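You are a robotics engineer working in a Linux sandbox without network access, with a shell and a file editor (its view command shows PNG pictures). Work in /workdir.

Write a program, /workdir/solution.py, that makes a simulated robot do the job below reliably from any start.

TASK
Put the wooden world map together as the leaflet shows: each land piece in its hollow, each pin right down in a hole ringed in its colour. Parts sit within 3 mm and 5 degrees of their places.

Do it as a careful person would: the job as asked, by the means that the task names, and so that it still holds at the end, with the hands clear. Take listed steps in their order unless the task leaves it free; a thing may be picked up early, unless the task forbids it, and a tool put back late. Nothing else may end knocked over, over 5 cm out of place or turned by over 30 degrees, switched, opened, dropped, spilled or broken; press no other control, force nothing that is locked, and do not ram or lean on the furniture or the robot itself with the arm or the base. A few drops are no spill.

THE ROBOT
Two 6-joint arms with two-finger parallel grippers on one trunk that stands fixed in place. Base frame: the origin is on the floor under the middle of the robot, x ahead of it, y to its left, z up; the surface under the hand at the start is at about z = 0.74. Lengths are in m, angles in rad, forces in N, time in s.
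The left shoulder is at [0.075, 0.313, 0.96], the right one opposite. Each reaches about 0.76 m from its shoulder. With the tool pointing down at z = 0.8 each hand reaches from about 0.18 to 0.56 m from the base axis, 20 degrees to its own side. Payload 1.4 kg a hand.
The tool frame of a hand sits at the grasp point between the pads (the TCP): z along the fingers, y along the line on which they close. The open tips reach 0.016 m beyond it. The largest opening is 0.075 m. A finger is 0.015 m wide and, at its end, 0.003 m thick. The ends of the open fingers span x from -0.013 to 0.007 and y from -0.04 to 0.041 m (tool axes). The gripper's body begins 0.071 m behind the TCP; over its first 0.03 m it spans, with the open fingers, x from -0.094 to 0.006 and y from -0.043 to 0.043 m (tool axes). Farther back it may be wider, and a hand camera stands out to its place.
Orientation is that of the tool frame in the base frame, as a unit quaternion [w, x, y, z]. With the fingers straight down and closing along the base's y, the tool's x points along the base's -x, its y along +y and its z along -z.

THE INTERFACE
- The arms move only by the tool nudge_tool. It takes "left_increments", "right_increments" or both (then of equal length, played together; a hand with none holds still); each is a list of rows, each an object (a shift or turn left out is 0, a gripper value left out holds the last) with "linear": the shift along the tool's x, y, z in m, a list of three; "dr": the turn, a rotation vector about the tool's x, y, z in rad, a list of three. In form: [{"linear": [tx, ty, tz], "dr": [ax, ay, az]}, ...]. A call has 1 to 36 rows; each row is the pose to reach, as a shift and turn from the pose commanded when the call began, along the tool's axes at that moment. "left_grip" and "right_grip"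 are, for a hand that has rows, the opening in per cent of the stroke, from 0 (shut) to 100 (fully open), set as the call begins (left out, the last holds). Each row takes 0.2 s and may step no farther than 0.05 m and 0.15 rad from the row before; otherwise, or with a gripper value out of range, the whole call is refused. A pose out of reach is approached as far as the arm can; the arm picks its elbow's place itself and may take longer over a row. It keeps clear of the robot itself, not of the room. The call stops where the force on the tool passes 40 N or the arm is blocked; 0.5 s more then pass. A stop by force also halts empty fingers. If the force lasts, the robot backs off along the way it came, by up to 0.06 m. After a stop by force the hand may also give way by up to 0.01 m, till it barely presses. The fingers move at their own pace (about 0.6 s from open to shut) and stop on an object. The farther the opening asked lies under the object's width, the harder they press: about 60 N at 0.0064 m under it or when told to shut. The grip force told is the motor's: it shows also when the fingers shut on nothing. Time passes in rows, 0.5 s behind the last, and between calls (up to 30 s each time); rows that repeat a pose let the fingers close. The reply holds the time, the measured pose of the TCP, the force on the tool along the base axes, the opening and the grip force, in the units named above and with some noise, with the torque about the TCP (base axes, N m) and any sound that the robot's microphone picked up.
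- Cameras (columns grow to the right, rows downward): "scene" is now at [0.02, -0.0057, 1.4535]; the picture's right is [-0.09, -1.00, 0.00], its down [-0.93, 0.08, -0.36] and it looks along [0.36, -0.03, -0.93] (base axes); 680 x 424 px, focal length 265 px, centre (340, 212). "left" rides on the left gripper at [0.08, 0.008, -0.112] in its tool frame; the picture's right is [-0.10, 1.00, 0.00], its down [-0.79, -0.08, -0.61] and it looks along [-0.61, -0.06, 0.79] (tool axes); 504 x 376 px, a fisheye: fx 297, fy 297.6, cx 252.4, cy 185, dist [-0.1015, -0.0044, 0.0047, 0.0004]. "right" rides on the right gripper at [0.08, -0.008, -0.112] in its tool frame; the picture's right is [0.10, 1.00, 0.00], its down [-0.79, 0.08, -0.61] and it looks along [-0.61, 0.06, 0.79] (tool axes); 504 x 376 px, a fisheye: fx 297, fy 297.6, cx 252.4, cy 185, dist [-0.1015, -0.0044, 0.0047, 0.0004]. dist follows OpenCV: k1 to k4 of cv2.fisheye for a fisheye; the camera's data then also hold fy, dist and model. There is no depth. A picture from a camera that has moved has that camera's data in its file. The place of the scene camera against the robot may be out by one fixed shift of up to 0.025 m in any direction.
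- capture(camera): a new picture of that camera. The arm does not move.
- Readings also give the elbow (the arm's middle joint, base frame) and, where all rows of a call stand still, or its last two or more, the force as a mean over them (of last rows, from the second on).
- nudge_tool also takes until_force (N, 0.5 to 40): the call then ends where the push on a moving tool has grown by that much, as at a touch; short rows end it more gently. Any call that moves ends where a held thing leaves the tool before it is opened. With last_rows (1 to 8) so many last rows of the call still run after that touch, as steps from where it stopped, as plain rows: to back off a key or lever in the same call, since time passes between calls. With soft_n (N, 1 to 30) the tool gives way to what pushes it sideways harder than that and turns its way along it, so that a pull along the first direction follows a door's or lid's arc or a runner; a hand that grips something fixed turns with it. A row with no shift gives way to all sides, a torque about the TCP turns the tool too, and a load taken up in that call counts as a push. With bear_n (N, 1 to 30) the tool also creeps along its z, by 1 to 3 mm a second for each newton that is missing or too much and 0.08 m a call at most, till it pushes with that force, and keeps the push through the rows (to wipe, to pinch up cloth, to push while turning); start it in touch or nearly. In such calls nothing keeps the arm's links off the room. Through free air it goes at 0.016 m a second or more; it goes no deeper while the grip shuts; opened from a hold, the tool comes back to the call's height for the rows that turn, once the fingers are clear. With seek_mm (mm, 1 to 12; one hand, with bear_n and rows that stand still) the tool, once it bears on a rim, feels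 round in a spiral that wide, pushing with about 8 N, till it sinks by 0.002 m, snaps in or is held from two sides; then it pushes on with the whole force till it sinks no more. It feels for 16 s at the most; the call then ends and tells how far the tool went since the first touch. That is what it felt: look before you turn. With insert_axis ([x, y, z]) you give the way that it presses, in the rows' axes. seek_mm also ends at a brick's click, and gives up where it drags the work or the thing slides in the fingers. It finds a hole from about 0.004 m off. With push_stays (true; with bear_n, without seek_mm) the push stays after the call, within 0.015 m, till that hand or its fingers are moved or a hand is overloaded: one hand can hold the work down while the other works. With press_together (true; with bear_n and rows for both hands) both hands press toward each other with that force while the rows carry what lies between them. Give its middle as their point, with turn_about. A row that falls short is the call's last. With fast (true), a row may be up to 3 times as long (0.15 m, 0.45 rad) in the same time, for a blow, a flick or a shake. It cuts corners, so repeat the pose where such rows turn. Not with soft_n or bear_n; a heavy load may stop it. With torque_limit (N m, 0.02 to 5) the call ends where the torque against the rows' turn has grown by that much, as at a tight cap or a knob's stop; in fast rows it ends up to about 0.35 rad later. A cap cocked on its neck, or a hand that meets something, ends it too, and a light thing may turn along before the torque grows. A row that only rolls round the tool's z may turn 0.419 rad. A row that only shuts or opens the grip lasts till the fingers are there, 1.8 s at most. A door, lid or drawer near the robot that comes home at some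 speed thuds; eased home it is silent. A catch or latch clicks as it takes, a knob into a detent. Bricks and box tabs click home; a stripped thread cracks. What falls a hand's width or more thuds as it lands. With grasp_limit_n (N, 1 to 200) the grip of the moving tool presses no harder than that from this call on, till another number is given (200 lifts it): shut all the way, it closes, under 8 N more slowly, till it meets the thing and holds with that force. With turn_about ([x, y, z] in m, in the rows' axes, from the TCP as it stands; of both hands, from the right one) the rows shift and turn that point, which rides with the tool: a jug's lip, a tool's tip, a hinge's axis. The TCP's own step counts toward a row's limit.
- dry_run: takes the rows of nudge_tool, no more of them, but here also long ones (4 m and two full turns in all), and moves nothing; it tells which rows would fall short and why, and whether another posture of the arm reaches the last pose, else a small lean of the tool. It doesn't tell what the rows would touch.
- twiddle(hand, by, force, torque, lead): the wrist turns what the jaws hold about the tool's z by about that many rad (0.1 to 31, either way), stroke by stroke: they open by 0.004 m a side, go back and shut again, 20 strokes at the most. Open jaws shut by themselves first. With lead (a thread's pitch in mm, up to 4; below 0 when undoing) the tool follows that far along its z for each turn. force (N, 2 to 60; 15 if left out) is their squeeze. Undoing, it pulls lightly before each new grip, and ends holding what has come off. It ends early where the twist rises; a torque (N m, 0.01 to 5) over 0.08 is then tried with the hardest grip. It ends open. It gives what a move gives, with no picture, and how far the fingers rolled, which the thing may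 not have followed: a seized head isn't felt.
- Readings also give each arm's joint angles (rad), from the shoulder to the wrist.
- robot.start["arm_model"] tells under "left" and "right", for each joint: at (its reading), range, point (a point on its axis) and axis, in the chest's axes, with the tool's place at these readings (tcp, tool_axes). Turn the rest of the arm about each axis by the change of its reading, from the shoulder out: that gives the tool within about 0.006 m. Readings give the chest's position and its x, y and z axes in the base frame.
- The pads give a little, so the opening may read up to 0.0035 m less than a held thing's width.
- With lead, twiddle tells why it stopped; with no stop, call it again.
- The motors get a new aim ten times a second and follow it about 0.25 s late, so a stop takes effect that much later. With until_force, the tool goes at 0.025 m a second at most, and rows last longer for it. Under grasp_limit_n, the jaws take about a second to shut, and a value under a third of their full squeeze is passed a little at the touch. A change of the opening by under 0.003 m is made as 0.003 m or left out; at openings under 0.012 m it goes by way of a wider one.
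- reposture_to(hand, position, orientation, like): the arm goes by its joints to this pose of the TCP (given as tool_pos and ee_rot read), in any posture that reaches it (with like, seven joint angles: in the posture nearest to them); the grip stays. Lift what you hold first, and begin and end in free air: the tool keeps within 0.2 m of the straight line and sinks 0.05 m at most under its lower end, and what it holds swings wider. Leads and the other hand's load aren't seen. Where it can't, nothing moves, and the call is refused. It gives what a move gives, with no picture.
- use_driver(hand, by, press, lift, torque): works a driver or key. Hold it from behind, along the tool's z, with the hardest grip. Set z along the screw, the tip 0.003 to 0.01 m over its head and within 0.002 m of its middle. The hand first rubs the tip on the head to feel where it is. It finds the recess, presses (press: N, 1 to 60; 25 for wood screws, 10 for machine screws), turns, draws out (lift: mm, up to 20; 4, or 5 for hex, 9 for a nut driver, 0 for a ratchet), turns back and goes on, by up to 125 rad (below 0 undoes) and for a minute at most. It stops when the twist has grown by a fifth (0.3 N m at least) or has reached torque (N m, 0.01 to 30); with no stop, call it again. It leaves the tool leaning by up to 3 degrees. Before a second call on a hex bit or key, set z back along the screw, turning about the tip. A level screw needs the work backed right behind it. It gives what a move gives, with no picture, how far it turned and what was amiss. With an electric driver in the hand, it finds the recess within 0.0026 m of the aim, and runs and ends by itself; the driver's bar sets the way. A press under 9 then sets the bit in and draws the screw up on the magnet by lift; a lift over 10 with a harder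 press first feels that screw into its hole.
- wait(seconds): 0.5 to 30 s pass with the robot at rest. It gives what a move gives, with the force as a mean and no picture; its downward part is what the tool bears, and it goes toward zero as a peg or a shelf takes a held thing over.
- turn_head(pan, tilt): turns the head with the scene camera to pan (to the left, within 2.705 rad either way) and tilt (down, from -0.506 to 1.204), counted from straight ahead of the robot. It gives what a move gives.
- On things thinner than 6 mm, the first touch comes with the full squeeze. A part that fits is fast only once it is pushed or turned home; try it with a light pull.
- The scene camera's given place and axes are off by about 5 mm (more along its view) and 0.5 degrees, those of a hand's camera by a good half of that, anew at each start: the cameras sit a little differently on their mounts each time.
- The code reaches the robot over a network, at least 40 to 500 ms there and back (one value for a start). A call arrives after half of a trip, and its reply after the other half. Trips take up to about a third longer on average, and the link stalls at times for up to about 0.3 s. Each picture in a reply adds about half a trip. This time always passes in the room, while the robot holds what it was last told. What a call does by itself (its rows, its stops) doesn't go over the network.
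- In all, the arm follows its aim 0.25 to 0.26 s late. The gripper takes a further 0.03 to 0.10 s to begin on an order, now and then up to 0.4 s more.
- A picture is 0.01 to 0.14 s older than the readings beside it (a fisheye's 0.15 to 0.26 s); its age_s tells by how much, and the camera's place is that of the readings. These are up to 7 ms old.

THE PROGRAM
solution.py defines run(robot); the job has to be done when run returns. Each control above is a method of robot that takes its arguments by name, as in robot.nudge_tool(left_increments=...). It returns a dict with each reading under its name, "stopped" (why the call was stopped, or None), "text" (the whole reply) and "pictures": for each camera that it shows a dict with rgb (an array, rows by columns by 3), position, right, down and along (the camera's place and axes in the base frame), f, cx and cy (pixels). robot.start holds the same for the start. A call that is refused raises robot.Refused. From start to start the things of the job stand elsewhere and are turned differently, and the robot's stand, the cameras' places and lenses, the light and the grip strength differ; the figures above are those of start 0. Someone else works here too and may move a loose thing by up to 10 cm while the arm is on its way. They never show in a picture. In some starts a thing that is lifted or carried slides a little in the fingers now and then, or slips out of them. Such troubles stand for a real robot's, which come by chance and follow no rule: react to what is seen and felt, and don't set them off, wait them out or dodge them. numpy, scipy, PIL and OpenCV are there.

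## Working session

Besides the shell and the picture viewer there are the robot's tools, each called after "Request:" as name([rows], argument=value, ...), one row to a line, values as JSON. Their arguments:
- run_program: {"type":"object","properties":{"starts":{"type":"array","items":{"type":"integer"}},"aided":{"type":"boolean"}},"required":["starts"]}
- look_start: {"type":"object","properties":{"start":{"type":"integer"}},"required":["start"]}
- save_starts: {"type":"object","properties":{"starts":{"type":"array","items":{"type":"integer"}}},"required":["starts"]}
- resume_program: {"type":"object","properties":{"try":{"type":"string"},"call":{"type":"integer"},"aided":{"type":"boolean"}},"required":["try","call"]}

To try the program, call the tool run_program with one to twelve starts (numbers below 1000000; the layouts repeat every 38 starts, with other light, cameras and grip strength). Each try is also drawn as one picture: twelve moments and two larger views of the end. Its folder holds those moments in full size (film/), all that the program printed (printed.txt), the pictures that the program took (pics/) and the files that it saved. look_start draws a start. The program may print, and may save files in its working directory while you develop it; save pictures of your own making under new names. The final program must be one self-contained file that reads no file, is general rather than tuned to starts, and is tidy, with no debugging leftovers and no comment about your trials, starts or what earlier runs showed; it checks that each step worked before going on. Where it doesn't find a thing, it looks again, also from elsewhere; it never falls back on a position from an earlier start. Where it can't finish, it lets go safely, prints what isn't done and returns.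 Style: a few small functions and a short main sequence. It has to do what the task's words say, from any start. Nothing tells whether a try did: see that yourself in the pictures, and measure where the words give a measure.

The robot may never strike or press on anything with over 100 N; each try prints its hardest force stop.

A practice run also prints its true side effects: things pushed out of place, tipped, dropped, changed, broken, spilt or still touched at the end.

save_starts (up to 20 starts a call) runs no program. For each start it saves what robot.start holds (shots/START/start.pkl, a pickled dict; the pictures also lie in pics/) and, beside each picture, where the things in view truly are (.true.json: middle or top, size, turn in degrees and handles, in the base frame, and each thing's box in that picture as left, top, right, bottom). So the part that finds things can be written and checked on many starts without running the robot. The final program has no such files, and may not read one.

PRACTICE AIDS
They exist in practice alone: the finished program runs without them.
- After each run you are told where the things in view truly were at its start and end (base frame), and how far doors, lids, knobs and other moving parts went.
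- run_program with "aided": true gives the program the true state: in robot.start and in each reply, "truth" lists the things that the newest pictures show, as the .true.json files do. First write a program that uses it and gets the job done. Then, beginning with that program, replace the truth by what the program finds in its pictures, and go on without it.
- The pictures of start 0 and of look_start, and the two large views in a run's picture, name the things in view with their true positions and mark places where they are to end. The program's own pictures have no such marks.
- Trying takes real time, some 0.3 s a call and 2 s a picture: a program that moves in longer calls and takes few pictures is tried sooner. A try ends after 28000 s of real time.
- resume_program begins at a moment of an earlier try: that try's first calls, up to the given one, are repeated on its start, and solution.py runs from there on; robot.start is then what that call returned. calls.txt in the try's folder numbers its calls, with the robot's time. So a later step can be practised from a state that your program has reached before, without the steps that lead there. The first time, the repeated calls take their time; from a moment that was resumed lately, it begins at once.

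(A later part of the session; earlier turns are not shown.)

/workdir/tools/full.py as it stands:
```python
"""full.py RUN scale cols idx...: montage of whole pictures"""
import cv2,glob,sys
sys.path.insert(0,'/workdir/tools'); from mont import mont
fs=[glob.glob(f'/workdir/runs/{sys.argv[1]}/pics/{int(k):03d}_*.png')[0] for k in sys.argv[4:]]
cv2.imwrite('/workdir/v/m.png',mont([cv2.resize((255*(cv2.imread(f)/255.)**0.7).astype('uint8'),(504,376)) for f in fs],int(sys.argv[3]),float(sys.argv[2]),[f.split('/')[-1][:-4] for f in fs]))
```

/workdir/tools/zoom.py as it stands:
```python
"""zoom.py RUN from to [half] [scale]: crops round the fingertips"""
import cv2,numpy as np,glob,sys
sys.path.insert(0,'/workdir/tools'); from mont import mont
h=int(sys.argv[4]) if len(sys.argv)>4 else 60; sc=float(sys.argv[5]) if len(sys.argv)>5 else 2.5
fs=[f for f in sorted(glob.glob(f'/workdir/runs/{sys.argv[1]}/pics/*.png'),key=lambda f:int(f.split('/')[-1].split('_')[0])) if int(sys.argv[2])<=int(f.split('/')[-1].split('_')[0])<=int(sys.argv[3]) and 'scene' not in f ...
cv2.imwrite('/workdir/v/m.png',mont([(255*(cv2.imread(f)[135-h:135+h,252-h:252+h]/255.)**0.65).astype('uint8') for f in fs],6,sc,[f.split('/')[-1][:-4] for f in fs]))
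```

View /workdir/v/m.png

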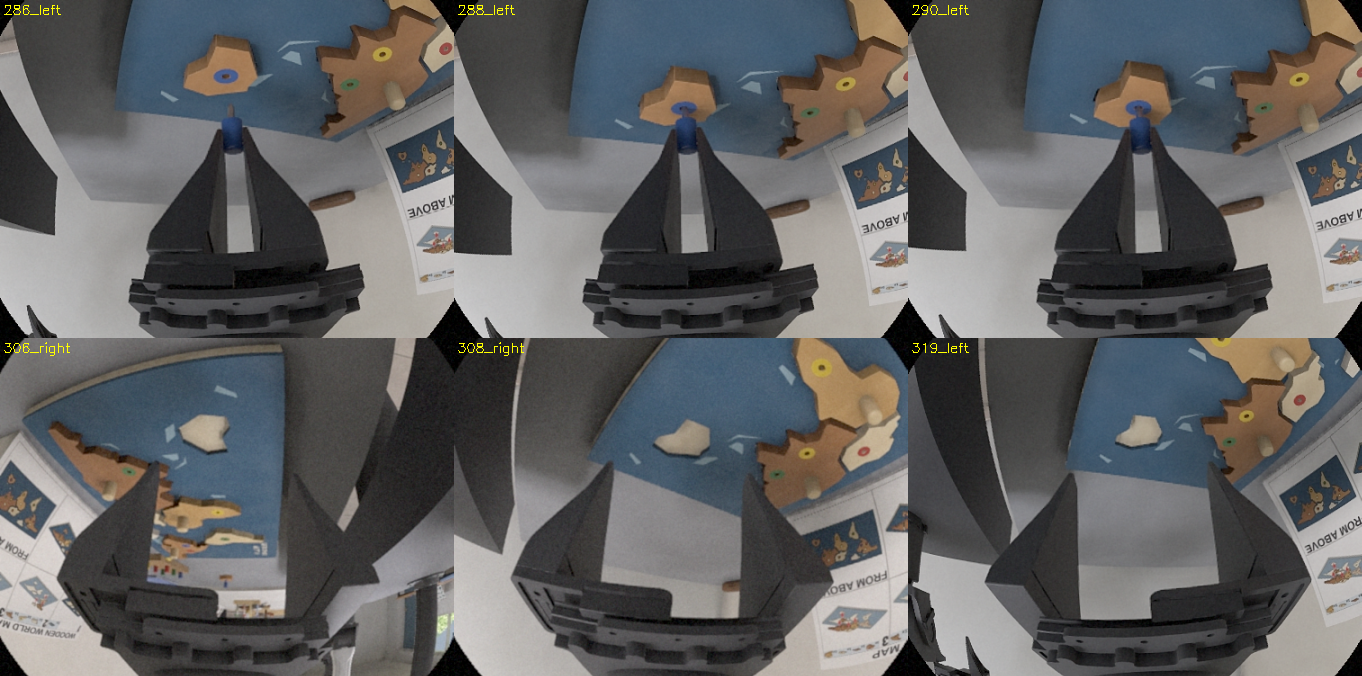

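```bash
cd /workdir && sed -n 275,709p v/r731.txt | grep -v "refresh board\| at \[\|candidate" | grep -n -i "Australia\|blue\|SETBACK" | cut -c1-150 | head -90; python tools/zoom.py 054_start731 286 290 70 3
```

```text
1:   [305 p351 t0] plan Australia left to spot on the table [0.3  0.16] cost 2.10 hold 144 lean 0.00 leeway 0.0
2:   [307 p353 t0]   refresh Australia 0.95 [-1.05 -0.04 -2.99  3.82  7.88  2.26] 
3:   [309 p355 t0]   refresh Australia 1.00 [ 1.01 -0.16  0.3   1.22  6.15  2.98] 
5:   [313 p359 t0]   refresh Australia 1.00 [ 0.2   0.29 -0.26  1.74  6.2  -3.65] 
6:   [316 p362 t0]   refresh Australia 0.85 [-0.02  0.27 -0.21  5.81  6.81  8.55] 
7:   [324 p371 t0] plan Australia right to hollow [ 0.3  -0.27] cost 0.71 hold 126 lean 0.01 leeway 0.0
8:   [328 p375 t0]   refresh Australia 0.90 [-0.66 -3.25 -0.45 -6.8  -2.4   6.46] 
9:   [330 p377 t0]   refresh Australia 0.90 [  0.16  -1.2    0.02 -12.39   5.89   3.75] 
11:   [335 p382 t0]   refresh Australia 0.89 [-0.77  2.15 -0.42  4.56  6.92  1.55] 
12:   [338 p385 t0]   refresh Australia 0.87 [  0.16  -0.7    0.97   1.87 -14.66  -4.07] 
13:   [340 p387 t0]   refresh Australia 0.85 [-0.06  0.07 -0.06 -3.51  4.11 -3.48] 
14:   [340 p387 t0] INSERT Australia [0.08 0.58 8.97] [ 2.03 -3.11 -4.64]  
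15:   [342 p390 t0]   refresh Australia 0.85 [  0.05  -0.65   2.46  81.25 -17.06   0.57] 
16:   [342 p390 t0] INSERT Australia [-0.79  1.13  5.24] [ 79.45 -12.65   7.94]  
17:   [344 p392 t0]   refresh Australia 0.83 [ 0.12  1.05 -0.96 36.12 -7.6  -5.46] 
18:   [344 p392 t0] INSERT Australia [2.81 0.08 7.18] [ 39.9  -10.47  -5.38]  
19:   [346 p394 t0]   refresh Australia 0.83 [ 0.01  0.71 -0.75 21.85 -1.39 -0.07] 
20:   [346 p394 t0] INSERT Australia [ 1.08 -0.56  6.57] [31.06 -7.32  2.99]  
21:   [348 p396 t0]   refresh Australia 0.86 [-0.05  0.14 -0.37 -3.09  7.87  2.42] 
22:   [348 p396 t0] INSERT Australia [ 0.85 -0.73  6.28] [5.38 2.38 4.45]  
23:   [350 p398 t0]   refresh Australia 0.83 [ -0.09   0.16  -0.92 -38.97   9.72   5.13] 
24:   [350 p398 t0] INSERT Australia [0.17 0.35 4.11] [-28.65   6.73   3.97]  
25:   [352 p400 t0]   refresh Australia 0.84 [  0.03  -0.29   0.29 -14.93  -2.14   0.97] 
26:   [352 p400 t0] INSERT Australia [-0.7  -1.15  5.11] [ 0.06 -6.74 -6.04]  
27:   [354 p402 t0]   refresh Australia 0.85 [ 0.03 -0.4   0.6  -7.63 -5.69 -0.76] 
28:   [354 p402 t0] INSERT Australia [ 0.04 -0.49  5.6 ] [  4.43 -12.14  -6.89]  
29:   [356 p404 t0]   refresh Australia 0.84 [ 0.04 -0.02  0.06 -0.41 -0.35  2.43] 
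30:   [356 p404 t0] INSERT Australia [-0.32 -0.77  5.66] [ 10.01 -11.05   5.76]  
31:   [358 p406 t0]   refresh Australia 0.84 [-0.09 -0.22  0.12 -9.03  3.83 -0.23] 
32:   [358 p406 t0] INSERT Australia [0.5  0.46 0.92] [ 4.94 -2.3   0.  ]  
33:   [363 p412 t0]   refresh Australia 0.90 [ 2.75  0.06  1.68 -2.68 -2.59 -0.21] 
34:   [363 p412 t0] CHECK Australia [-0.05 -2.73  1.72] app 1.4 top 0.5 
35:   [363 p412 t0]   refresh Australia 0.90 [-0.96  0.49  0.56  2.48  2.85  0.35] 
38:   [375 p424 t0] survey [('board', [0.361, -0.124]), ('leafl', [0.544, -0.123]), ('pin h', [0.528, 0.207]), ('Green', [0.444, -0.067]), ('South', [
39:   [389 p438 t0] pins ['yellow', None, 'red', 'red', 'green', 'green', None, 'blue']
40:   [391 p440 t0] pins ['yellow', None, 'red', 'red', 'green', 'green', None, 'blue']
41:   [394 p443 t0] survey [('board', [0.361, -0.124]), ('leafl', [0.544, -0.123]), ('pin h', [0.528, 0.207]), ('Green', [0.444, -0.067]), ('South', [
42:   [408 p457 t0] pins ['yellow', None, 'red', 'red', 'green', 'green', None, 'blue']
43:   [410 p459 t0] pins ['yellow', None, 'red', 'red', 'green', 'green', None, 'blue']
44:   [413 p462 t0] survey [('board', [0.361, -0.124]), ('leafl', [0.544, -0.123]), ('pin h', [0.528, 0.207]), ('Green', [0.444, -0.067]), ('South', [
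45:   [427 p476 t0] pins ['yellow', None, 'red', 'red', 'green', 'green', None, 'blue']
46:   [429 p478 t0] pins ['yellow', None, 'red', 'red', 'green', 'green', None, 'blue']
106:   [555 p609 t0] pins [None, None, 'red', 'red', None, 'green', None, 'blue']
226:   [713 p772 t0] plan blue pin left to hole in North America [ 0.4  -0.02] cost 0.08 hold 0 lean 0.01 leeway 0.0
228:   [716 p775 t0]   refresh blue pin 1.00 [ 0.05  0.25 -0.12 -0.64 -0.45  0.01] 
230:   [718 p777 t0]   refresh blue pin 1.00 [ 0.51 -0.01 -0.14  0.24  1.45  0.02] 
233:   [725 p784 t0]   refresh blue pin 0.62 [-0.29  0.43 -0.55 -0.13  0.04  0.  ] 
234:   [725 p784 t0]   refresh blue pin UNSEEN
236:   [727 p786 t0]   refresh blue pin 0.62 [ 0.54  0.7  -1.63 -0.19  0.57  0.  ] 
237:   [727 p786 t0]   refresh blue pin UNSEEN
239:   [727 p786 t0] INSERT blue pin [ 0.26 -0.14 16.04] [-0.88 -1.06  2.17]  
240:   [729 p788 t0]   refresh blue pin 0.33 [-0.01 -0.31  0.54  0.15  0.09  0.  ] LOW
241:   [729 p788 t0]   refresh blue pin UNSEEN
243:   [729 p788 t0] INSERT blue pin [0.06 0.42 6.15] [ 0.44 -0.56 -1.46]  
245:   [733 p792 t0]   refresh blue pin 0.87 [-0.02  0.16 -0.3   0.06  0.3   0.  ] 
247:   [733 p792 t0] INSERT blue pin [-0.17  0.57 -1.59] pushed 
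248:   [733 p792 t0] plan blue pin left to hole in North America [ 0.39 -0.01] cost 0.46 hold 0 lean 0.15 leeway 0.0
252:   [748 p808 t0]   refresh blue pin 1.00 [-0.05 -0.04 -0.62  0.69 -0.13 -0.  ] 
253:   [748 p808 t0]   refresh blue pin 1.00 [-0.04 -0.06 -0.6   0.77 -0.16 -0.  ] 
254:   [748 p808 t0]   refresh blue pin 0.32 [-0.18 -0.15  7.72  0.63 -0.78  0.01] LOW
255:   [748 p808 t0] CHECK blue pin proud 0.1 
```

View /workdir/v/m.png

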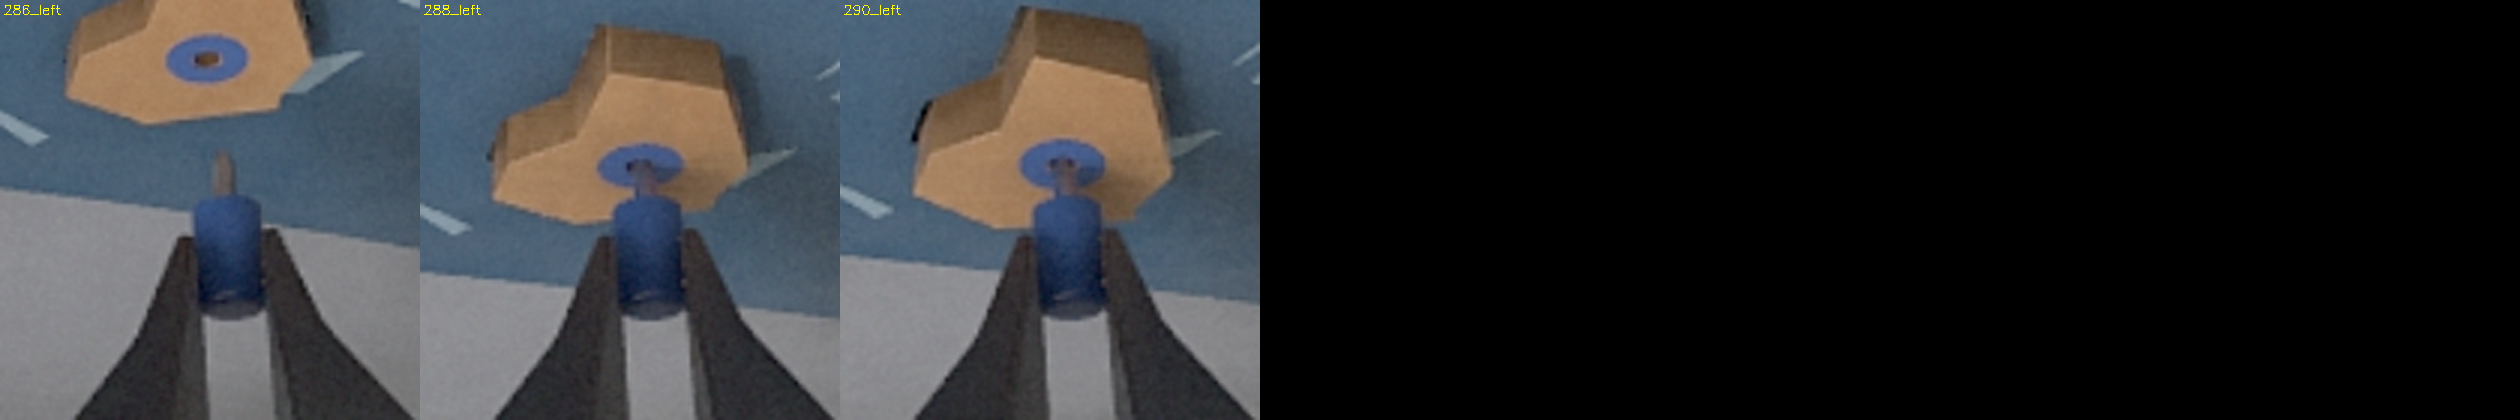

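```bash
cd /workdir && cat src/c_find.py | sed -n 1,155p; ls runs/054_start731/pics/*.png | wc -l
```

```text
def in_reach(pose):
    return norm(abs(pose[:2, 3]) - ARM_FOOT[:2]) < 0.78


def find_board(view, board, middle, reach, directions, tilt):
    places, colours, seen = view.flatten(middle, reach + np.array([0.16, 0.26]), TABLE + BOARD_TOP, 0.003)
    warmth = (colours[..., 0] - colours[..., 2]) / (colours.sum(-1) + 20)
    layers = [(widened(board.outline, 0.02), -1), (board.outline, 1)]
    layers += [(hollow, -1) for hollow in board.hollows.values()]
    spans = (5, 4, 3, 2, 2) if view.fisheye is None else (16, 12, 8, 6, 4, 3, 2, 2)
    best = 0.6, None
    for _, pose in best_matches(places, seen * np.clip((-0.07 - warmth) / 0.05, -1, 1), layers, directions, 3):
        pose, share = view.fit(board.edges, pose @ shift(z=-BOARD_TOP), [0.03] * 3 + [tilt, tilt, 0.1], spans)
        best = max(best, (share, pose), key=lambda entry: entry[0])
    if best[0] < 0.85: note('board share %.2f' % best[0])
    return best[1]


def find_leaflet(view, leaflet, board):
    """The leaflet's pose, from the white strip along its foot."""
    places, colours, seen = view.flatten((0.62, 0), (0.3, 0.58), TABLE, 0.003, [board])
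    white = np.where(seen, np.clip(((colours / view.grey).min(-1) - 1.3) / 0.15, -1, 1), -1)
    layers = [(rectangle(-0.02, 0.04, 0.24), -1), (rectangle(0, 0.04, 0.213), 1)]
    score, pose = best_matches(places, white, layers, np.radians(np.arange(-45, 46, 1.5)), 1)[0]
    if score < 0.5:
        raise Setback('the leaflet is not to be seen')
    return view.fit(leaflet.edges, pose, [0.01, 0.01, 1e-5, 1e-5, 1e-5, 0.03])[0]


def share_out(view, slabs, hide):
    """Gives each slab its best match in a picture of the whole table, the surest first and no two on one spot."""
    matches = [(score, pose, slab) for slab in slabs
               for score, pose in view.matches(slab, (0.45, 0), (0.33, 0.75), TABLE, 40, hide)
               if score > 0.3 and in_reach(pose)]
    found = {}
    for _, pose, slab in sorted(matches, key=lambda match: -match[0]):
        overlaps = [inside(widened(other.outline, 0.003), apply(inv(found[other]) @ pose, slab.cloud[::5])).mean()
                    for other in found]
        if slab not in found and max(overlaps, default=0) < 0.15:
            found[slab] = pose
    return found


def expectation(thing):
    """Where a thing is expected, how far it may be from there along and about its axes, and the search's spans."""
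    if isinstance(thing, Board):
        return levelled(thing.pose), [0.004] * 3 + [0.01] * 3, WIDE_SEARCH
    if isinstance(thing, Pin):
        if isinstance(thing.within, Place):
            return settled(thing), [0.0005] * 3 + [0.005] * 3 + [3], WIDE_SEARCH[3:]
        if thing.within is not None:
            return thing.pose, [0.0007, 0.0007, 0.0012] + [0.005] * 3 + [3], WIDE_SEARCH[2:]
        return thing.pose, [0.0001, 0.01, 0.01, 0.15, 0.002, 0.002, 3], WIDE_SEARCH
    if isinstance(thing.within, Place):
        return settled(thing), [0.0006, 0.0006, 0.0003, 0.003, 0.003, 0.01], WIDE_SEARCH[3:]
    if thing.within is not None:
        return thing.pose, [0.002] * 3 + [0.02] * 3, WIDE_SEARCH[2:]
    return thing.pose, [0.005] * 3 + [0.012, 0.012, 0.05], WIDE_SEARCH


def fit_near(view, thing, pose, spread, spans, hide=()):
    """A thing's pose near the expected one, and the share of its edges found. One on the table may be farther off."""
    best = view.fit(thing.edges, pose, spread, spans, hide, foot=thing.within is None or is_held_pin(thing))
    if thing.within is None and best[1] < 0.8:
        fits = [view.fit(thing.edges, shift(*aside) @ pose, spread, spans, hide) for aside in 0.01 * circle(6)[0]]
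        best = max([best] + [fit for fit in fits if fit[1] > 0.75], key=lambda fit: fit[1])
    note('  refresh %s %.2f' % (thing.name, best[1]), to_twist(inv(thing.pose) @ best[0]) * 1000, '' if best[1] > 0.55 else 'LOW')
    return best


def is_held_pin(thing):
    return isinstance(thing, Pin) and isinstance(thing.within, Arm)


def find_held_pin(view, pin, pose, spread, spans):
    """The pose of a held pin after the least slip that gives its place in the picture; None if that isn't clear."""
    found, share = fit_near(view, pin, pose, spread, spans)
    ray, slip = (apply(inv(pose), other[None, :3, 3])[0] for other in (view.pose, found))
    firm = ray / np.square(spread[:3])
    return found @ shift(*-ray * (firm @ slip) / (firm @ ray)) if share > 0.75 else None


def find_pin(view, pin, pose, spread, spans):
    """The pose of a pin that is about where it is expected, else None. In the holder or part way in, it may lean."""
    if is_held_pin(pin):
        return find_held_pin(view, pin, pose, spread, spans)
    may_lean = isinstance(pin.within, Place) and not (pin.within.colour and sits_in(pin, pin.within))
    leaning = [0.002, 0.002, 0.002, 0.25, 0.25, 0.005, 3], WIDE_SEARCH
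    for search in [(spread, spans)] + [leaning] * may_lean:
        found, share = fit_near(view, pin, pose, *search)
        if share > 0.55 and view.shows_colour(pin, found):
            return found
    return None


def pin_height(view, pin, hole):
    """How far a pin stands proud of its hole or, if it is askew, how far its top is off; None if it isn't seen."""
    for tilt in (0.005, 0.1):
        spread = [0.0003, 0.0003, 0.004, tilt, tilt, 0.005, 0.5]
        fits = [fit_near(view, pin, pose, spread, WIDE_SEARCH[3:]) for pose in hole.pose @ shift(z=[0, 0.004, 0.008])]
        pose, share = max(fits, key=lambda fit: fit[1])
        x, y, z = (inv(hole.pose) @ pose @ shift(z=HEAD_LENGTH))[:3, 3] - [0, 0, HEAD_LENGTH - TOP_ROUNDING]
        if share > 0.72 and z > -0.002 and view.shows_colour(pin, pose):
            return norm([x, y, max(z, 0)])
    return None


def gap_below(part, pose, heights):
    """How far a part with this pose would float above the ground."""
    cloud = apply(pose, part.cloud)
    ground = heights[map_cells(cloud)]
    return cloud[:, 2].min() - np.median(ground) if isinstance(part, Pin) else np.percentile(cloud[:, 2] - ground, 6)


def find_loose(view, part, point, grounds, hide):
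    """The pose of a part that lies near a point, on any of the given height maps; None if it isn't to be seen.

    Where it seems to float or to be sunk, the camera's height is off by that much, and both are put right.
    """
    is_pin, best = isinstance(part, Pin), (0.65, None, None)
    around = grounds[0][map_cells(point + at_height(filled(rectangle(-0.11, 0.11, 0.11), 0.01), 0))]
    for level in [TABLE] + [TABLE + BOARD_TOP + 0.003] * bool((around > TABLE + 0.015).any()):
        tilt, loose = (0.008, 0.003) if level == TABLE else (0.15, 0.008)
        spread = [loose, 0.005, 0.005, 0.2, 0.005, 0.005, 0.3] if is_pin else [0.006, 0.006, loose, tilt, tilt, 0.1]
        for score, pose in view.matches(part, point[:2], 0.14 if is_pin else 0.11, level, 6, hide):
            if score < 0.3:
                break
            pose, share = view.fit(part.edges, pose, spread, (8, 6, 4, 3, 2, 2))
            gap = min((gap_below(part, pose, heights) for heights in grounds), key=abs)
            if share > 0.5: note('  candidate %s level %.3f score %.2f share %.2f gap %.1f' % (part.name, level, score, share, gap * 1000), pose[:3, 3] * 1000)
            if share > best[0] + 0.1 * (level > TABLE and best[1] is not None) and abs(gap) < 0.011:
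                best = share, shift(z=-gap) @ pose, shift(z=-gap) @ view.pose
    if best[1] is None:
        return None
    _, pose, view.pose = best
    pose = right_way_round(view, pose) if is_pin else pose
    return beside_things(pose, grounds[1]) if is_pin and pose is not None else pose


def beside_things(pose, heights):
    """The nearest pose of a lying pin at which its head doesn't reach into what it lies against."""
    poses = shift(*np.vstack([far * circle(16)[0] for far in np.arange(0, 0.006, 0.0005)]).T) @ pose
    core = cylinder(0.003, 0.003, HEAD_LENGTH - 0.003)
    return poses[np.argmax(clearance(heights, poses, (core, 0)) > 0)]


def right_way_round(view, pose):
    """The pose of a lying pin with its shaft at the end where it shows; None if the picture doesn't tell."""
    ends = [pose, pose @ shift(z=HEAD_LENGTH) @ turn('x', np.pi)]
    streaks = [view.streak(end) for end in ends]
    note('  streaks', np.array(streaks) * 100)
    return ends[np.argmax(streaks)] if np.max(streaks) > 2 * np.min(streaks) + 0.015 else None

393
```

```bash
cd /workdir && cat src/b_vision.py; cat tools/last.py
```

```text
# ---------------------------------------------------------------- seeing

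WIDE_SEARCH = 10, 8, 6, 4, 3, 2, 2


class View:
    """A picture, the pose of its camera, and the pixels that are hidden by the hand or lie outside the lens."""

    def __init__(self, picture, pose=None):
        self.rgb = cv2.GaussianBlur(np.asarray(picture['rgb'], np.float32), (0, 0), 0.7)
        self.focal = np.array([picture['f'], picture.get('fy', picture['f'])])
        self.centre = np.array([picture['cx'], picture['cy']])
        self.fisheye = picture.get('dist')
        if pose is None:
            pose = shift(*picture['position'])
            axes = np.transpose([picture[axis] for axis in ('right', 'down', 'along')])
            pose[:3, :3] = Rotation.from_matrix(axes).as_matrix()
        self.pose, self.grey = pose, None
        self.blind = np.pad(np.zeros(np.array(self.rgb.shape[:2]) - 8, np.uint8), 4, constant_values=1)

    def project(self, points):
        local = (points - self.pose[:3, 3]) @ self.pose[:3, :3]
        radius = norm(local[..., :2]) + 1e-9
        if self.fisheye is None:
            reach = radius / np.maximum(local[..., 2], 1e-3)
        else:
            angle = np.arctan2(radius, local[..., 2])
            reach = angle * np.polyval([*self.fisheye[::-1], 1], angle ** 2)
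        return local[..., :2] * (reach / radius)[..., None] * self.focal + self.centre

    def sample(self, image, pixels):
        pixels = np.clip(pixels, -5, 2000).astype(np.float32)
        return cv2.remap(image, pixels[..., 0], pixels[..., 1], cv2.INTER_LINEAR, borderMode=cv2.BORDER_REPLICATE)

    def cover_hand(self, tool, opening):
        rows, columns = np.indices(self.blind.shape)
        self.blind[(rows > self.centre[1] + 75) | (np.hypot(columns - self.centre[0], rows - self.centre[1]) > 262)] = 1
        outline = np.vstack([[0.0074, 0.028, -0.06], FINGER, [-0.07, 0.003, -0.055]])
        for side in (1, -1):
            points = along(outline * [1, side, 1] + [0, side * opening / 2, 0], 0.002, 0, closed=False)[0]
            corners = [np.int32(self.project(apply(tool, points)).round())]
            cv2.fillPoly(self.blind, corners, 1)
            cv2.polylines(self.blind, corners, True, 1, 7)

    def hidden_by(self, things):
        """The blind pixels together with those that the given things cover."""
        cover = np.zeros_like(self.blind)
        for thing in things:
            pixels = np.clip(self.project(apply(thing.pose, thing.cloud)), 0, np.array(cover.shape[::-1]) - 1)
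            cover[tuple(np.int32(pixels.round()).T[::-1])] = 1
        size = 3 if self.fisheye is None else 9
        return self.blind | cv2.dilate(cover, cv2.getStructuringElement(cv2.MORPH_ELLIPSE, (size, size)))

    def find_edges(self, pixels, normals, changes, span):
        """How far along each normal the expected change of colour lies, and how strong it is."""
        steps = np.arange(-span - 1, span + 1.1, 0.5)
        lines = pixels[:, None] + steps[:, None] * normals[:, None]
        profile = sum(self.sample(self.rgb, lines + k * outward(normals)[:, None]) for k in (-1, 0, 1)) / 3
        score = np.einsum('nsc,nc->ns', profile[:, 2:] - profile[:, :-2], changes)
        score /= profile.mean((1, 2))[:, None] + 10
        before, here, after = score[:, :-2], score[:, 1:-1], score[:, 2:]
        peaks = np.where((here >= before) & (here >= after), here, 0)
        best = np.arange(len(pixels)), np.argmax(peaks * np.exp(-0.5 * (steps[2:-2] / span) ** 2), 1)
        between = (before - after)[best] / ((before - 2 * here + after)[best] - 1e-9)
        return steps[2:-2][best[1]] + np.clip(between / 4, -0.25, 0.25), peaks[best]

    def fit(self, edges, pose, spread, spans=(6, 4, 3, 2, 2), hide=(), **options):
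        """Moves a pose until a model's edges lie on the picture's; gives it and the share of the edges found.

        The spread tells how far the pose may be off, along and about its own axes. A seventh figure is the number of
        pixels by which the whole outline may look too wide: the size of a small thing doesn't tell its distance.
        """
        blind, start, share = self.hidden_by(hide), pose, 0.0
        firmness = np.diag((2.0 / np.asarray(spread)) ** 2)
        for span in spans:
            rows = edges(apply(inv(pose), self.pose[None, :3, 3])[0], **options)
            rows = rows[self.sample(blind, self.project(apply(pose, rows[:, :3]))[None])[0] == 0] if len(rows) else rows
            if len(rows) < 10:
                return start, 0.0
            points = rows[:, :3]
            pixels = self.project(apply(pose, points))
            slopes = np.stack([self.project(apply(pose, points + bit)) - pixels for bit in 1e-5 * np.eye(3)], -1) / 1e-5
            normals = -outward(np.einsum('nij,nj->ni', slopes, rows[:, 3:6]))
            normals /= norm(normals)[:, None] + 1e-9
            pull = np.einsum('ni,nij->nj', normals, slopes)
            pull = np.column_stack([pull, np.cross(points, pull), np.ones(len(pull))])[:, :len(spread)]
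            offsets, strength = self.find_edges(pixels, normals, rows[:, 6:], span)
            miss, moved = offsets / 2, np.append(to_twist(inv(start) @ pose), 0)[:len(spread)]
            for _ in range(5):
                weights = np.clip(strength / 0.03 - 0.7, 0, 1) / (1 + (miss / (span / 6 + 0.2)) ** 2) * 16
                step = np.linalg.solve(pull.T @ (pull * weights[:, None]) + firmness,
                                       pull.T @ (weights * offsets) - firmness @ moved)
                miss = offsets - pull @ step
            pose = pose @ from_twist(step[:6])
            share = np.mean((strength > 0.025) & (abs(miss) < 1))
        return pose, share

    def flatten(self, middle, reach, z, cell, hide=()):
        """The picture redrawn on the level plane at height z: the cells' places, colours and whether they are seen."""
        xs, ys = (np.arange(c - r, c + r, cell) for c, r in zip(middle, np.broadcast_to(reach, 2)))
        places = np.stack([*np.meshgrid(xs, ys), np.full((len(ys), len(xs)), z)], -1)
        pixels = self.project(places)
        return places, self.sample(self.rgb, pixels), self.sample(self.hidden_by(hide), pixels) == 0

    def table_grey(self, hide=()):
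        _, colours, seen = self.flatten((0.45, 0), (0.2, 0.6), TABLE, 0.01, hide)
        return np.median(colours[seen & (np.ptp(colours, axis=-1) < 0.3 * colours.mean(-1))], 0)

    def tints(self, colours):
        logs = np.log(colours / self.grey + 0.02)
        return np.clip(logs[..., ::2] - logs[..., 1:2], -1.45, 1.45)

    def likeness(self, colours, tints):
        """From 1 for colours that have one of the tints to -1 for those far from all of them."""
        misses = norm(self.tints(colours)[..., None, :] - tints) / norm(np.array(tints))
        return np.clip((0.47 - misses.min(-1)) / 0.2, -1, 1)

    def matches(self, part, middle, reach, level, count, hide=()):
        """The poses at which a part, lying at the given level, best matches the picture; each with its score."""
        size = norm(part.outline).max()
        cell = np.sqrt(size) * (0.012 if self.fisheye is None else 0.008)
        places, colours, seen = self.flatten(middle, np.add(reach, size), level + part.thick, cell, hide)
        likeness, found = seen * self.likeness(colours, part.tints), []
        layers = [(widened(part.outline, 0.008), -1), (part.outline, 1)]
        for score, pose in best_matches(places, likeness, layers, np.radians(np.arange(0, 360, 8)), count):
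            near = (likeness > 0) & (norm(places - pose[:3, 3]) < size)
            tint = self.tints(colours[near][inside(part.outline, apply(inv(pose), places[near])[:, :2])])
            if len(tint):
                miss = norm(np.median(tint, 0) - part.tints[0]) / max(norm(np.array(part.tints[0])), 0.5)
                found.append((score - 0.8 * miss, pose @ part.under_top))
        return sorted(found, key=lambda match: -match[0])

    def shows_colour(self, pin, pose):
        """Whether the pin's colour shows where its head would be at this pose."""
        pixels = self.project(apply(pose, cylinder(0.004, 0.003, HEAD_LENGTH - 0.002)))[None]
        seen = self.sample(self.blind, pixels) == 0
        return seen.any() and np.mean(self.likeness(self.sample(self.rgb, pixels)[seen], pin.tints) > 0) > 0.75

    def streak(self, pin_pose):
        """How plainly a thin streak shows where a pin with this pose would have its shaft."""
        across = np.cross(pin_pose[:3, 2], self.pose[:3, 3] - pin_pose[:3, 3])
        shaft = apply(pin_pose, np.outer(np.linspace(-0.004, -0.01, 7), [0, 0, 1]))
        pixels = self.project(shaft[:, None] + np.outer([-0.0037, -0.001, 0, 0.001, 0.0037], across / norm(across)))
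        colours = np.log(self.sample(self.rgb, pixels) + 5)
        middle, flanks = colours[:, 1:4], colours[:, ::4]
        beyond = np.maximum(middle - flanks.max(1, keepdims=True), flanks.min(1, keepdims=True) - middle)
        return np.maximum(beyond, 0).max(1).mean() if not self.sample(self.blind, pixels).any() else np.nan


def best_matches(places, likeness, layers, directions, count):
    """The level poses at which a drawing, given as polygons with their values, best matches a map of likeness."""
    cell = places[0, 1, 0] - places[0, 0, 0]
    half = int(norm(layers[0][0]).max() / cell) + 2
    padded = np.pad(np.float32(likeness), half)
    scores = []
    for direction in directions:
        drawing = np.zeros((2 * half + 1,) * 2, np.float32)
        for polygon, value in layers:
            corners = polygon @ turn('z', direction)[:2, :2].T / cell + half
            cv2.fillPoly(drawing, [np.int32(corners * 16)], value, shift=4)
        drawing /= 2 * np.where(drawing > 0, (drawing > 0).sum(), (drawing < 0).sum())
        scores.append(cv2.matchTemplate(padded, drawing, cv2.TM_CCORR))
    scores, found = np.array(scores), []
    for _ in range(count):
        k, i, j = np.unravel_index(scores.argmax(), scores.shape)
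        found.append((scores[k, i, j], shift(*places[i, j]) @ turn('z', directions[k])))
        alike = np.cos(np.asarray(directions) - directions[k]) > 0.8
        scores[np.ix_(alike, *(abs(np.arange(n) - c) < 0.7 * half for n, c in zip(scores.shape[1:], (i, j))))] = -1
    return found

"""last.py RUN:k ...  crops of the k-th last picture"""
import sys,glob,cv2,numpy as np
ims=[]
for a in sys.argv[1:]:
    r,k=a.split(':'); f=sorted(glob.glob(f'/workdir/runs/{r}/pics/*.png'),key=lambda f:int(f.split('/')[-1].split('_')[0]))[-int(k)]
    im=cv2.resize(cv2.imread(f)[20:200,150:350][::-1,::-1],None,fx=1.6,fy=1.6,interpolation=cv2.INTER_CUBIC); cv2.putText(im,a[-9:],(3,14),0,0.5,(0,255,255)); ims.append(im)
while len(ims)%4: ims.append(0*ims[0])
cv2.imwrite('/workdir/v/m.png',np.vstack([np.hstack(ims[i:i+4]) for i in range(0,len(ims),4)]))
```

```bash
cd /workdir && python tools/full.py 054_start731 0.9 3 351 353 359 371 382 412
```

```text
(no output)
```

View /workdir/v/m.png

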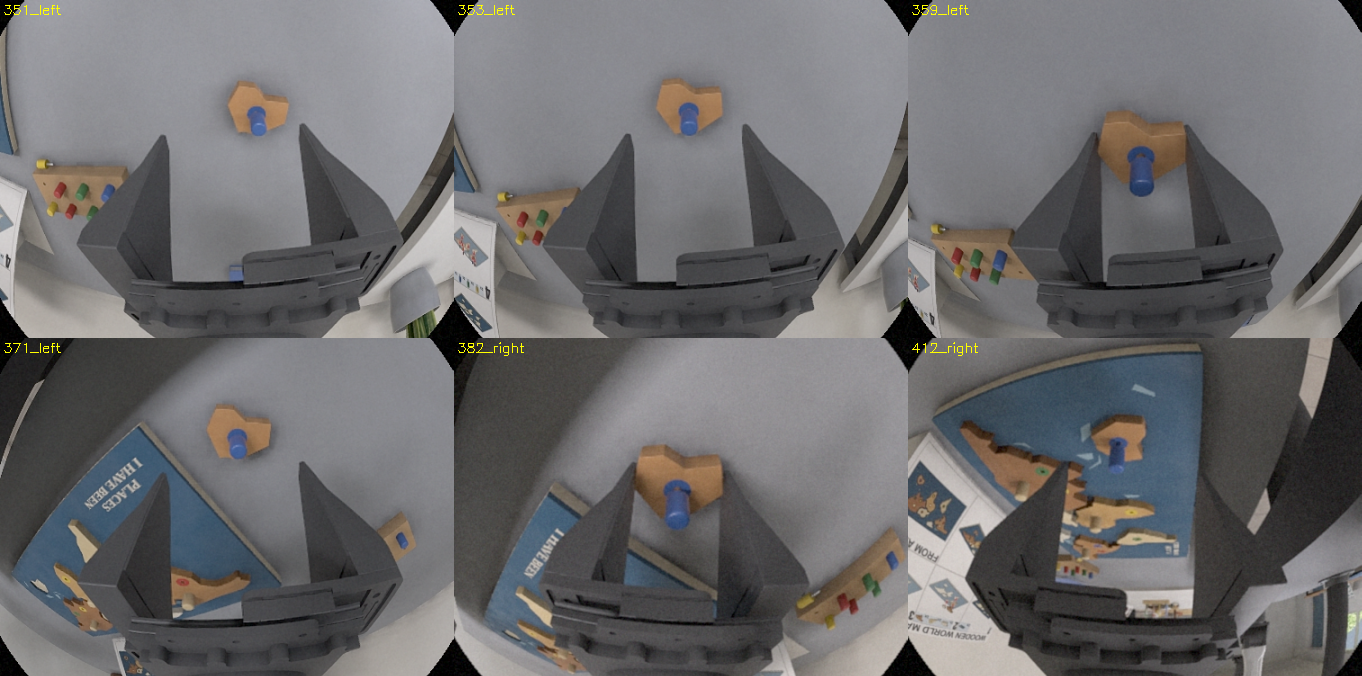

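```bash
cd /workdir && cat src/d_arm.py; grep -n "class Thing" -A95 src/a_models.py | cut -d- -f2- | grep -v "^$" | head -130
```

```text
# ---------------------------------------------------------------- the arms

JOINT_LOW = np.array([-2.4, -1.2, 0.36, -1.5, -1.5, -2.03])
JOINT_HIGH = np.array([2.4, 2.0, 3.0, 1.51, 1.5, 2.03])
STIFFNESS, LONGEST_LEAD, LOW_LIFT = np.array([80, 80, 80, 10, 10, 10]), 0.21, 0.02
UPPER_ARM, FOREARM, ELBOW_SET = 0.264, np.hypot(0.245, 0.06), np.arctan2(0.06, 0.245)
HAND = FLIP @ shift(0.044, 0, 0.1663)


def forward(base, joints):
    """The tool's pose for the joints: waist, shoulder, elbow, wrist pitch, wrist side and roll."""
    waist, shoulder, elbow, pitch, side, roll = np.moveaxis(joints, -1, 0)
    return (base @ turn('z', waist) @ shift(0.02) @ turn('y', shoulder) @ shift(z=UPPER_ARM)
            @ turn('y', elbow - np.pi / 2) @ shift(0.245, 0, 0.06) @ turn('y', pitch - np.pi / 2) @ shift(z=-0.074)
            @ turn('x', side) @ turn('z', roll) @ HAND)


def backward(base, tool):
    """The joints for a pose of the tool; beyond its reach the arm is given as stretched."""
    wrist = inv(base) @ tool @ inv(HAND)
    waist = np.arctan2(wrist[..., 1, 3], wrist[..., 0, 3])
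    wrist = turn('z', -waist) @ wrist
    tilt = np.arctan2(wrist[..., 0, 2], wrist[..., 2, 2])
    out, up = wrist[..., 0, 3] - 0.02 + 0.074 * np.sin(tilt), wrist[..., 2, 3] + 0.074 * np.cos(tilt)
    stretch = (out ** 2 + up ** 2 - UPPER_ARM ** 2 - FOREARM ** 2) / (2 * UPPER_ARM * FOREARM)
    bend = np.arccos(np.clip(stretch, -1, 0.995))
    shoulder = np.arctan2(out, up) - np.arctan2(FOREARM * np.sin(bend), UPPER_ARM + FOREARM * np.cos(bend))
    return np.stack([waist, shoulder, bend + ELBOW_SET, tilt + np.pi - shoulder - bend - ELBOW_SET,
                     -np.arcsin(np.clip(wrist[..., 1, 2], -1, 1)), np.arctan2(wrist[..., 1, 0], wrist[..., 1, 1])], -1)


def within_limits(path):
    return np.clip(np.reshape(path, (-1, 6)), JOINT_LOW - 0.02, JOINT_HIGH + 0.02)


def joint_error(joints, slack):
    """How far the true joints lie from their readings: six offsets, and four that grow with the arm's weight."""
    _, shoulder, elbow, pitch, side, _ = np.moveaxis(joints, -1, 0)
    hand = np.sin(shoulder + elbow + pitch)
    forearm = np.sin(shoulder + elbow - ELBOW_SET) + 0.4 * hand
    weight = [0 * hand, 0.8 * np.sin(shoulder) + 0.5 * forearm, forearm, hand * np.cos(side), -np.sin(side), 0 * hand]
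    return slack[:6] + np.stack(weight, -1) * [0, *slack[6:10], 0]


class Arm:
    """One arm with its gripper and camera. Joints are as the motors read them; tool poses are the true ones."""

    def __init__(self, robot, name, side):
        self.robot, self.name, self.side, self.base = robot, name, side, shift(*ARM_FOOT * [1, side, 1])
        self.slack = np.zeros(10)
        self.take(robot.start)
        self.aim, self.adrift = self.joints, False
        self.mount = inv(forward(self.base, self.joints)) @ View(robot.start['pictures'][name]).pose
        self.grey = None

    def take(self, reply):
        position, orientation, like = (reply[self.name + key] for key in ('_tool_pos', '_ee_rot', '_joint angles'))
        pose = shift(*position)
        pose[:3, :3] = Rotation.from_quat(np.roll(orientation, -1)).as_matrix()
        self.readings = dict(position=position, orientation=orientation, like=like)
        self.joints, self.opening, self.time = backward(self.base, pose), reply[self.name + '_width'], reply['time_s']

    def tool_at(self, joints):
        return forward(self.base, joints + joint_error(joints, self.slack))

    def joints_for(self, tool):
        true = backward(self.base, tool)
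        return true - joint_error(true - joint_error(true, self.slack), self.slack)

    @property
    def tool(self):
        return self.tool_at(self.joints)

    pose = tool

    def rows(self, path):
        """As many of a list of joint aims as go into one call, as its rows."""
        twists = to_twist(inv(forward(self.base, self.aim)) @ forward(self.base, path[:36]))
        twists = itertools.takewhile(lambda twist: norm(twist[3:]) < 2.5, twists)
        return [dict(linear=twist[:3].tolist(), dr=twist[3:].tolist()) for twist in twists]

    def play(self, path, opening=None):
        """Runs through a list of joint aims, one to a row, as far as they are in reach."""
        grip = {} if opening is None else {self.name + '_grip': float(np.clip(100 * opening / STROKE, 0, 100))}
        path = within_limits(path)
        while len(path):
            rows = self.rows(path)
            try:
                reply = self.robot.nudge_tool(**{self.name + '_increments': rows}, **grip)
            except self.robot.Refused as refusal:
                raise Setback('a move of the %s arm was refused: %s' % (self.name, refusal))
            self.take(reply)
            short = re.search(r'out of reach.*?row (\d+)', reply['text'])
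            self.aim, path = (path[int(short[1]) - 1], []) if short else (path[len(rows) - 1], path[len(rows):])
            self.adrift |= bool(short or reply['stopped'])
            if short: note('SHORT', short[0])
            if reply['stopped']:
                self.aim = self.joints
                raise Setback('the %s arm stopped: %s' % (self.name, reply['stopped']))

    def can_play(self, path):
        reply = self.robot.dry_run(**{self.name + '_increments': self.rows(within_limits(path))})
        return 'every row is in reach' in reply['text']

    def settle(self):
        """Makes the pose that the arm has its aim, so that the robot's command and this record of it agree again."""
        self.aim, self.adrift = self.joints, False
        with contextlib.suppress(self.robot.Refused):
            self.take(self.robot.reposture_to(hand=self.name, **self.readings))

    def between(self, start, goal, step):
        """Joint aims from start to goal that move the tool by no more than a step each."""
        poses = forward(self.base, np.linspace(start, goal, 21))
        twists = to_twist(inv(poses[:-1]) @ poses[1:])
        count = int(20 * max(norm(twists[:, :3]).max() / step, norm(twists[:, 3:]).max() / 0.13)) + 1
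        return np.linspace(start, goal, count + 1)[1:]

    def go(self, goals, step, opening=None):
        path = [self.aim]
        for goal in goals:
            path += [*self.between(path[-1], goal, step), goal]
        self.play(path[1:], opening)

    def follow(self, corners, step, opening=None):
        """Goes through free air, where the arm must end near its aim; if it doesn't, it starts afresh from there."""
        self.go(corners, step, opening)
        off = norm(to_twist(inv(self.tool) @ self.tool_at(within_limits(corners)[-1])) * [1, 1, 1, 0.35, 0.35, 0.35])
        if self.adrift or off > 0.011:
            note('RESYNC %.1f' % (off * 1000), self.adrift)
            self.settle()
            self.go(corners[-2 if off > 0.04 else -1:], step, opening)

    def reach(self, tool, within):
        """Moves straight to a pose and corrects for the soft joints until the readings are near enough."""
        goal = self.joints_for(tool)
        self.go([goal], 0.012)
        for _ in range(3):
            if norm((self.tool[:3, 3] - tool[:3, 3]) * [1, 1, 0.7]) > within:
                self.play([goal + np.clip(self.aim - goal + 0.7 * (goal - self.joints), -0.025, 0.025)] * 2)

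    def rise(self, height, aside=(0, 0)):
        low = min(height / 2, LOW_LIFT)
        way = np.array([[0, 0, 0], [0, 0, 0.4 * low], [0, 0, low], [*aside, low], [*aside, height]])
        self.follow(self.joints_for(shift(*way.T) @ self.tool), 0.01)

    def touch_down(self, tool):
        """Goes down past a pose, step by step, until the hand sinks no more; then eases off."""
        for depth in (0.004, 0.009, 0.014, 0.019):
            height = self.tool[2, 3]
            self.go([self.joints_for(shift(z=-depth) @ tool)], 0.007)
            if height - self.tool[2, 3] < 0.002:
                break
        self.play([self.joints] * 2)

    def lead(self, point, forces):
        """How far each soft joint has to be aimed beyond its place to exert each of the forces at a point."""
        nudges = self.tool_at(self.joints + 1e-4 * np.eye(6)) @ inv(self.tool)
        levers = (apply(nudges, point[None])[:, 0] - point) / 1e-4
        beyond = np.array(forces) @ levers.T / STIFFNESS
        return beyond * LONGEST_LEAD / max(norm(beyond @ levers).max(), LONGEST_LEAD)

    def push(self, point, way, forces):
        """Moves down a short way, exerts the forces in turn as far as the arm's reach allows, and eases off again."""
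        down, leads = self.joints_for(shift(z=-way) @ self.tool), self.lead(point, forces)
        steps = [0.008, 0.012] + [0.03] * len(forces)
        for share in (1, 0.85, 0.7, 0.55, 0.4):
            corners = [self.aim, down, *down + share * leads, down + leads[-1] / 6]
            path = np.vstack([self.between(*leg) for leg in zip(corners, corners[1:], steps)])
            if self.can_play(path):
                break
        with contextlib.suppress(Setback):
            self.play(path)
            note('PUSHED', share, (self.aim - self.joints) * 1000, ft(self), len(path))
            self.go([self.joints], 0.006)

    def grip(self, opening):
        self.play([self.aim] * 4, opening)

    def look(self):
        view = View(self.robot.capture(camera=self.name)['pictures'][self.name], self.tool @ self.mount)
        view.cover_hand(self.tool, self.opening)
        view.grey = self.grey
        return view

    def find_mount(self, rgb):
        """Learns from the fingers' outlines in a picture where the camera truly sits on the hand."""
        view = View(dict(self.robot.start['pictures'][self.name], rgb=rgb), self.mount)
        fingers = finger_edges(self.opening)
        fits = [view.fit(lambda eye: fingers, shift(x, y, -0.7 * x), [0.01] * 3 + [0.004] * 3, (8, 6, 4, 3, 2))
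                for x, y in itertools.product((0, -0.005, 0.005), repeat=2)]
        tool, share = max(fits, key=lambda fit: fit[1])
        note('mount', self.name, share, to_twist(tool) * 1000)
        if share > 0.7:
            self.mount = inv(tool) @ self.mount

190:class Thing:
    """Something with a pose, which it keeps relative to whatever it is in: a place, a part or a hand."""
    def __init__(self, name, pose=None, within=None):
        self.name, self.offset, self.within = name, pose, within
    @property
    def pose(self):
        if self.within is None:
            return self.offset
        return None if self.within.pose is None else self.within.pose @ self.offset
    def put(self, pose, within=None):
        self.offset, self.within = pose if within is None else inv(within.pose) @ pose, within
    def is_in(self, other):
        return self is other or isinstance(self.within, Thing) and self.within.is_in(other) or self.within is other
class Place(Thing):
    """Where a part may be put: a hollow, a hole or a spot on the bare table."""
    def __init__(self, name, pose, within=None, depth=0.0, colour=None):
        super().__init__(name, pose, within)
        self.depth, self.colour = depth, colour
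        self.cloud = cylinder(RING_RADIUS + 0.001, 0, 0)
class Slab(Thing):
    """A flat wooden part: a land piece or the pin holder. Its frame is in the middle of its underside."""
    def __init__(self, name, outline, tint, holes=(), knob=None, thick=0.014, board=None):
        super().__init__(name)
        outline = np.reshape(outline, (-1, 2)) / 1000
        middle = (outline.min(0) + outline.max(0)) / 2
        self.thick, self.outline = thick, outline - middle
        self.tints = [tint] + [PIN_TINTS[hue] for hue in PIN_TINTS if any(hole[0] in (hue, None) for hole in holes)]
        self.holes = [Place('hole in ' + name, shift(*np.divide(at, 1000) - middle, thick), self, SHAFT_LENGTH, colour)
                      for colour, *at in holes]
        self.knob = None if knob is None else np.array(knob) / 1000 - middle
        self.hollow = Place('hollow', shift(*middle, BOARD_TOP - HOLLOW_DEPTH), board, HOLLOW_DEPTH)
        self.cloud = np.vstack([at_height(filled(self.outline), z) for z in (0, thick / 2, thick)])
        if knob is not None:
            self.cloud = np.vstack([self.cloud, cylinder(KNOB_RADIUS, thick, thick + KNOB_HEIGHT) + [*self.knob, 0]])
        self.border = along(widened(self.outline, -0.00013), 0.0015, 0.001)
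        self.under_top, self.marks = shift(z=-thick), at_height(self.outline, 0)
    def edges(self, eye, foot=True):
        points, directions = self.border
        out = outward(directions)
        facing = ((eye[:2] - points) * out).sum(1)
        side = facing * self.thick / norm(eye - at_height(points, 0)) ** 2 > 0.01
        beside = points + (eye[:2] - points) * (np.sign(facing) * self.thick / eye[2])[:, None]
        clear = ~inside(self.outline, beside + 0.002 * out) & ~inside(self.outline, (points + beside) / 2 + 0.001 * out)
        rows = [edge(at_height(points, self.thick), directions, OFF_WOOD, (facing < 0) & clear),
                edge(at_height(points, 0.0007), directions, OFF_WOOD, side & clear & foot),
                edge(at_height(points, self.thick), directions, DARKER, side)]
        ring, around = circle(24)
        rows += [edge(apply(hole.offset, at_height(RING_RADIUS * ring, 0)), around, OFF_RING[hole.colour])
                 for hole in self.holes if hole.colour]
        rows = np.vstack(rows)
        for z in np.linspace(0, KNOB_HEIGHT, 3) + self.thick if self.knob is not None else ():
            sight = rows[:, :2] + (eye[:2] - rows[:, :2]) * ((z - rows[:, 2]) / (eye[2] - rows[:, 2]))[:, None]
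            rows = rows[norm(sight - self.knob) > KNOB_RADIUS + 0.0025]
        return rows
class Pin(Thing):
    """A map pin. Its frame is under its head, with z toward the head's top. Its outline is that of a lying head."""
    thick, outline = HEAD_RADIUS, rectangle(-HEAD_LENGTH / 2, HEAD_LENGTH / 2, HEAD_RADIUS)
    under_top = turn('y', np.pi / 2) @ shift(z=-HEAD_LENGTH / 2)
    marks = np.array([[0, 0, -SHAFT_LENGTH]])
    def __init__(self, colour):
        super().__init__(colour + ' pin')
        self.colour, self.tints = colour, [PIN_TINTS[colour]]
        self.cloud = np.vstack([cylinder(HEAD_RADIUS, 0, HEAD_LENGTH), cylinder(0.002, -SHAFT_LENGTH, 0)])
    def edges(self, eye, foot=True):
        ring, around = circle(56)
        radius, rounding = 0.00565, 0.0005
        near = ring @ eye[:2] - radius
        rows = []
        for z, way in ((HEAD_LENGTH - rounding, 1), (rounding, -1))[:1 + foot]:
            end_seen = way * (eye[2] - z) > 0
            shown = (near if not end_seen else -near) > 0.2 * norm(eye[:2])
            directions = around * (way if end_seen else -way)
            rows.append(edge(at_height(radius * ring, z), directions, OFF_PIN[self.colour], shown))
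        across = np.array([-eye[1], eye[0]]) / norm(eye[:2])
        heights = np.linspace(0.002 if foot else 0.008, HEAD_LENGTH - 0.002, 14)
        for way in (1, -1):
            rows.append(edge(at_height(np.tile(way * radius * across, (14, 1)), heights),
                             np.tile([0, 0, way], (14, 1)), OFF_PIN[self.colour]))
        return np.vstack(rows)
```

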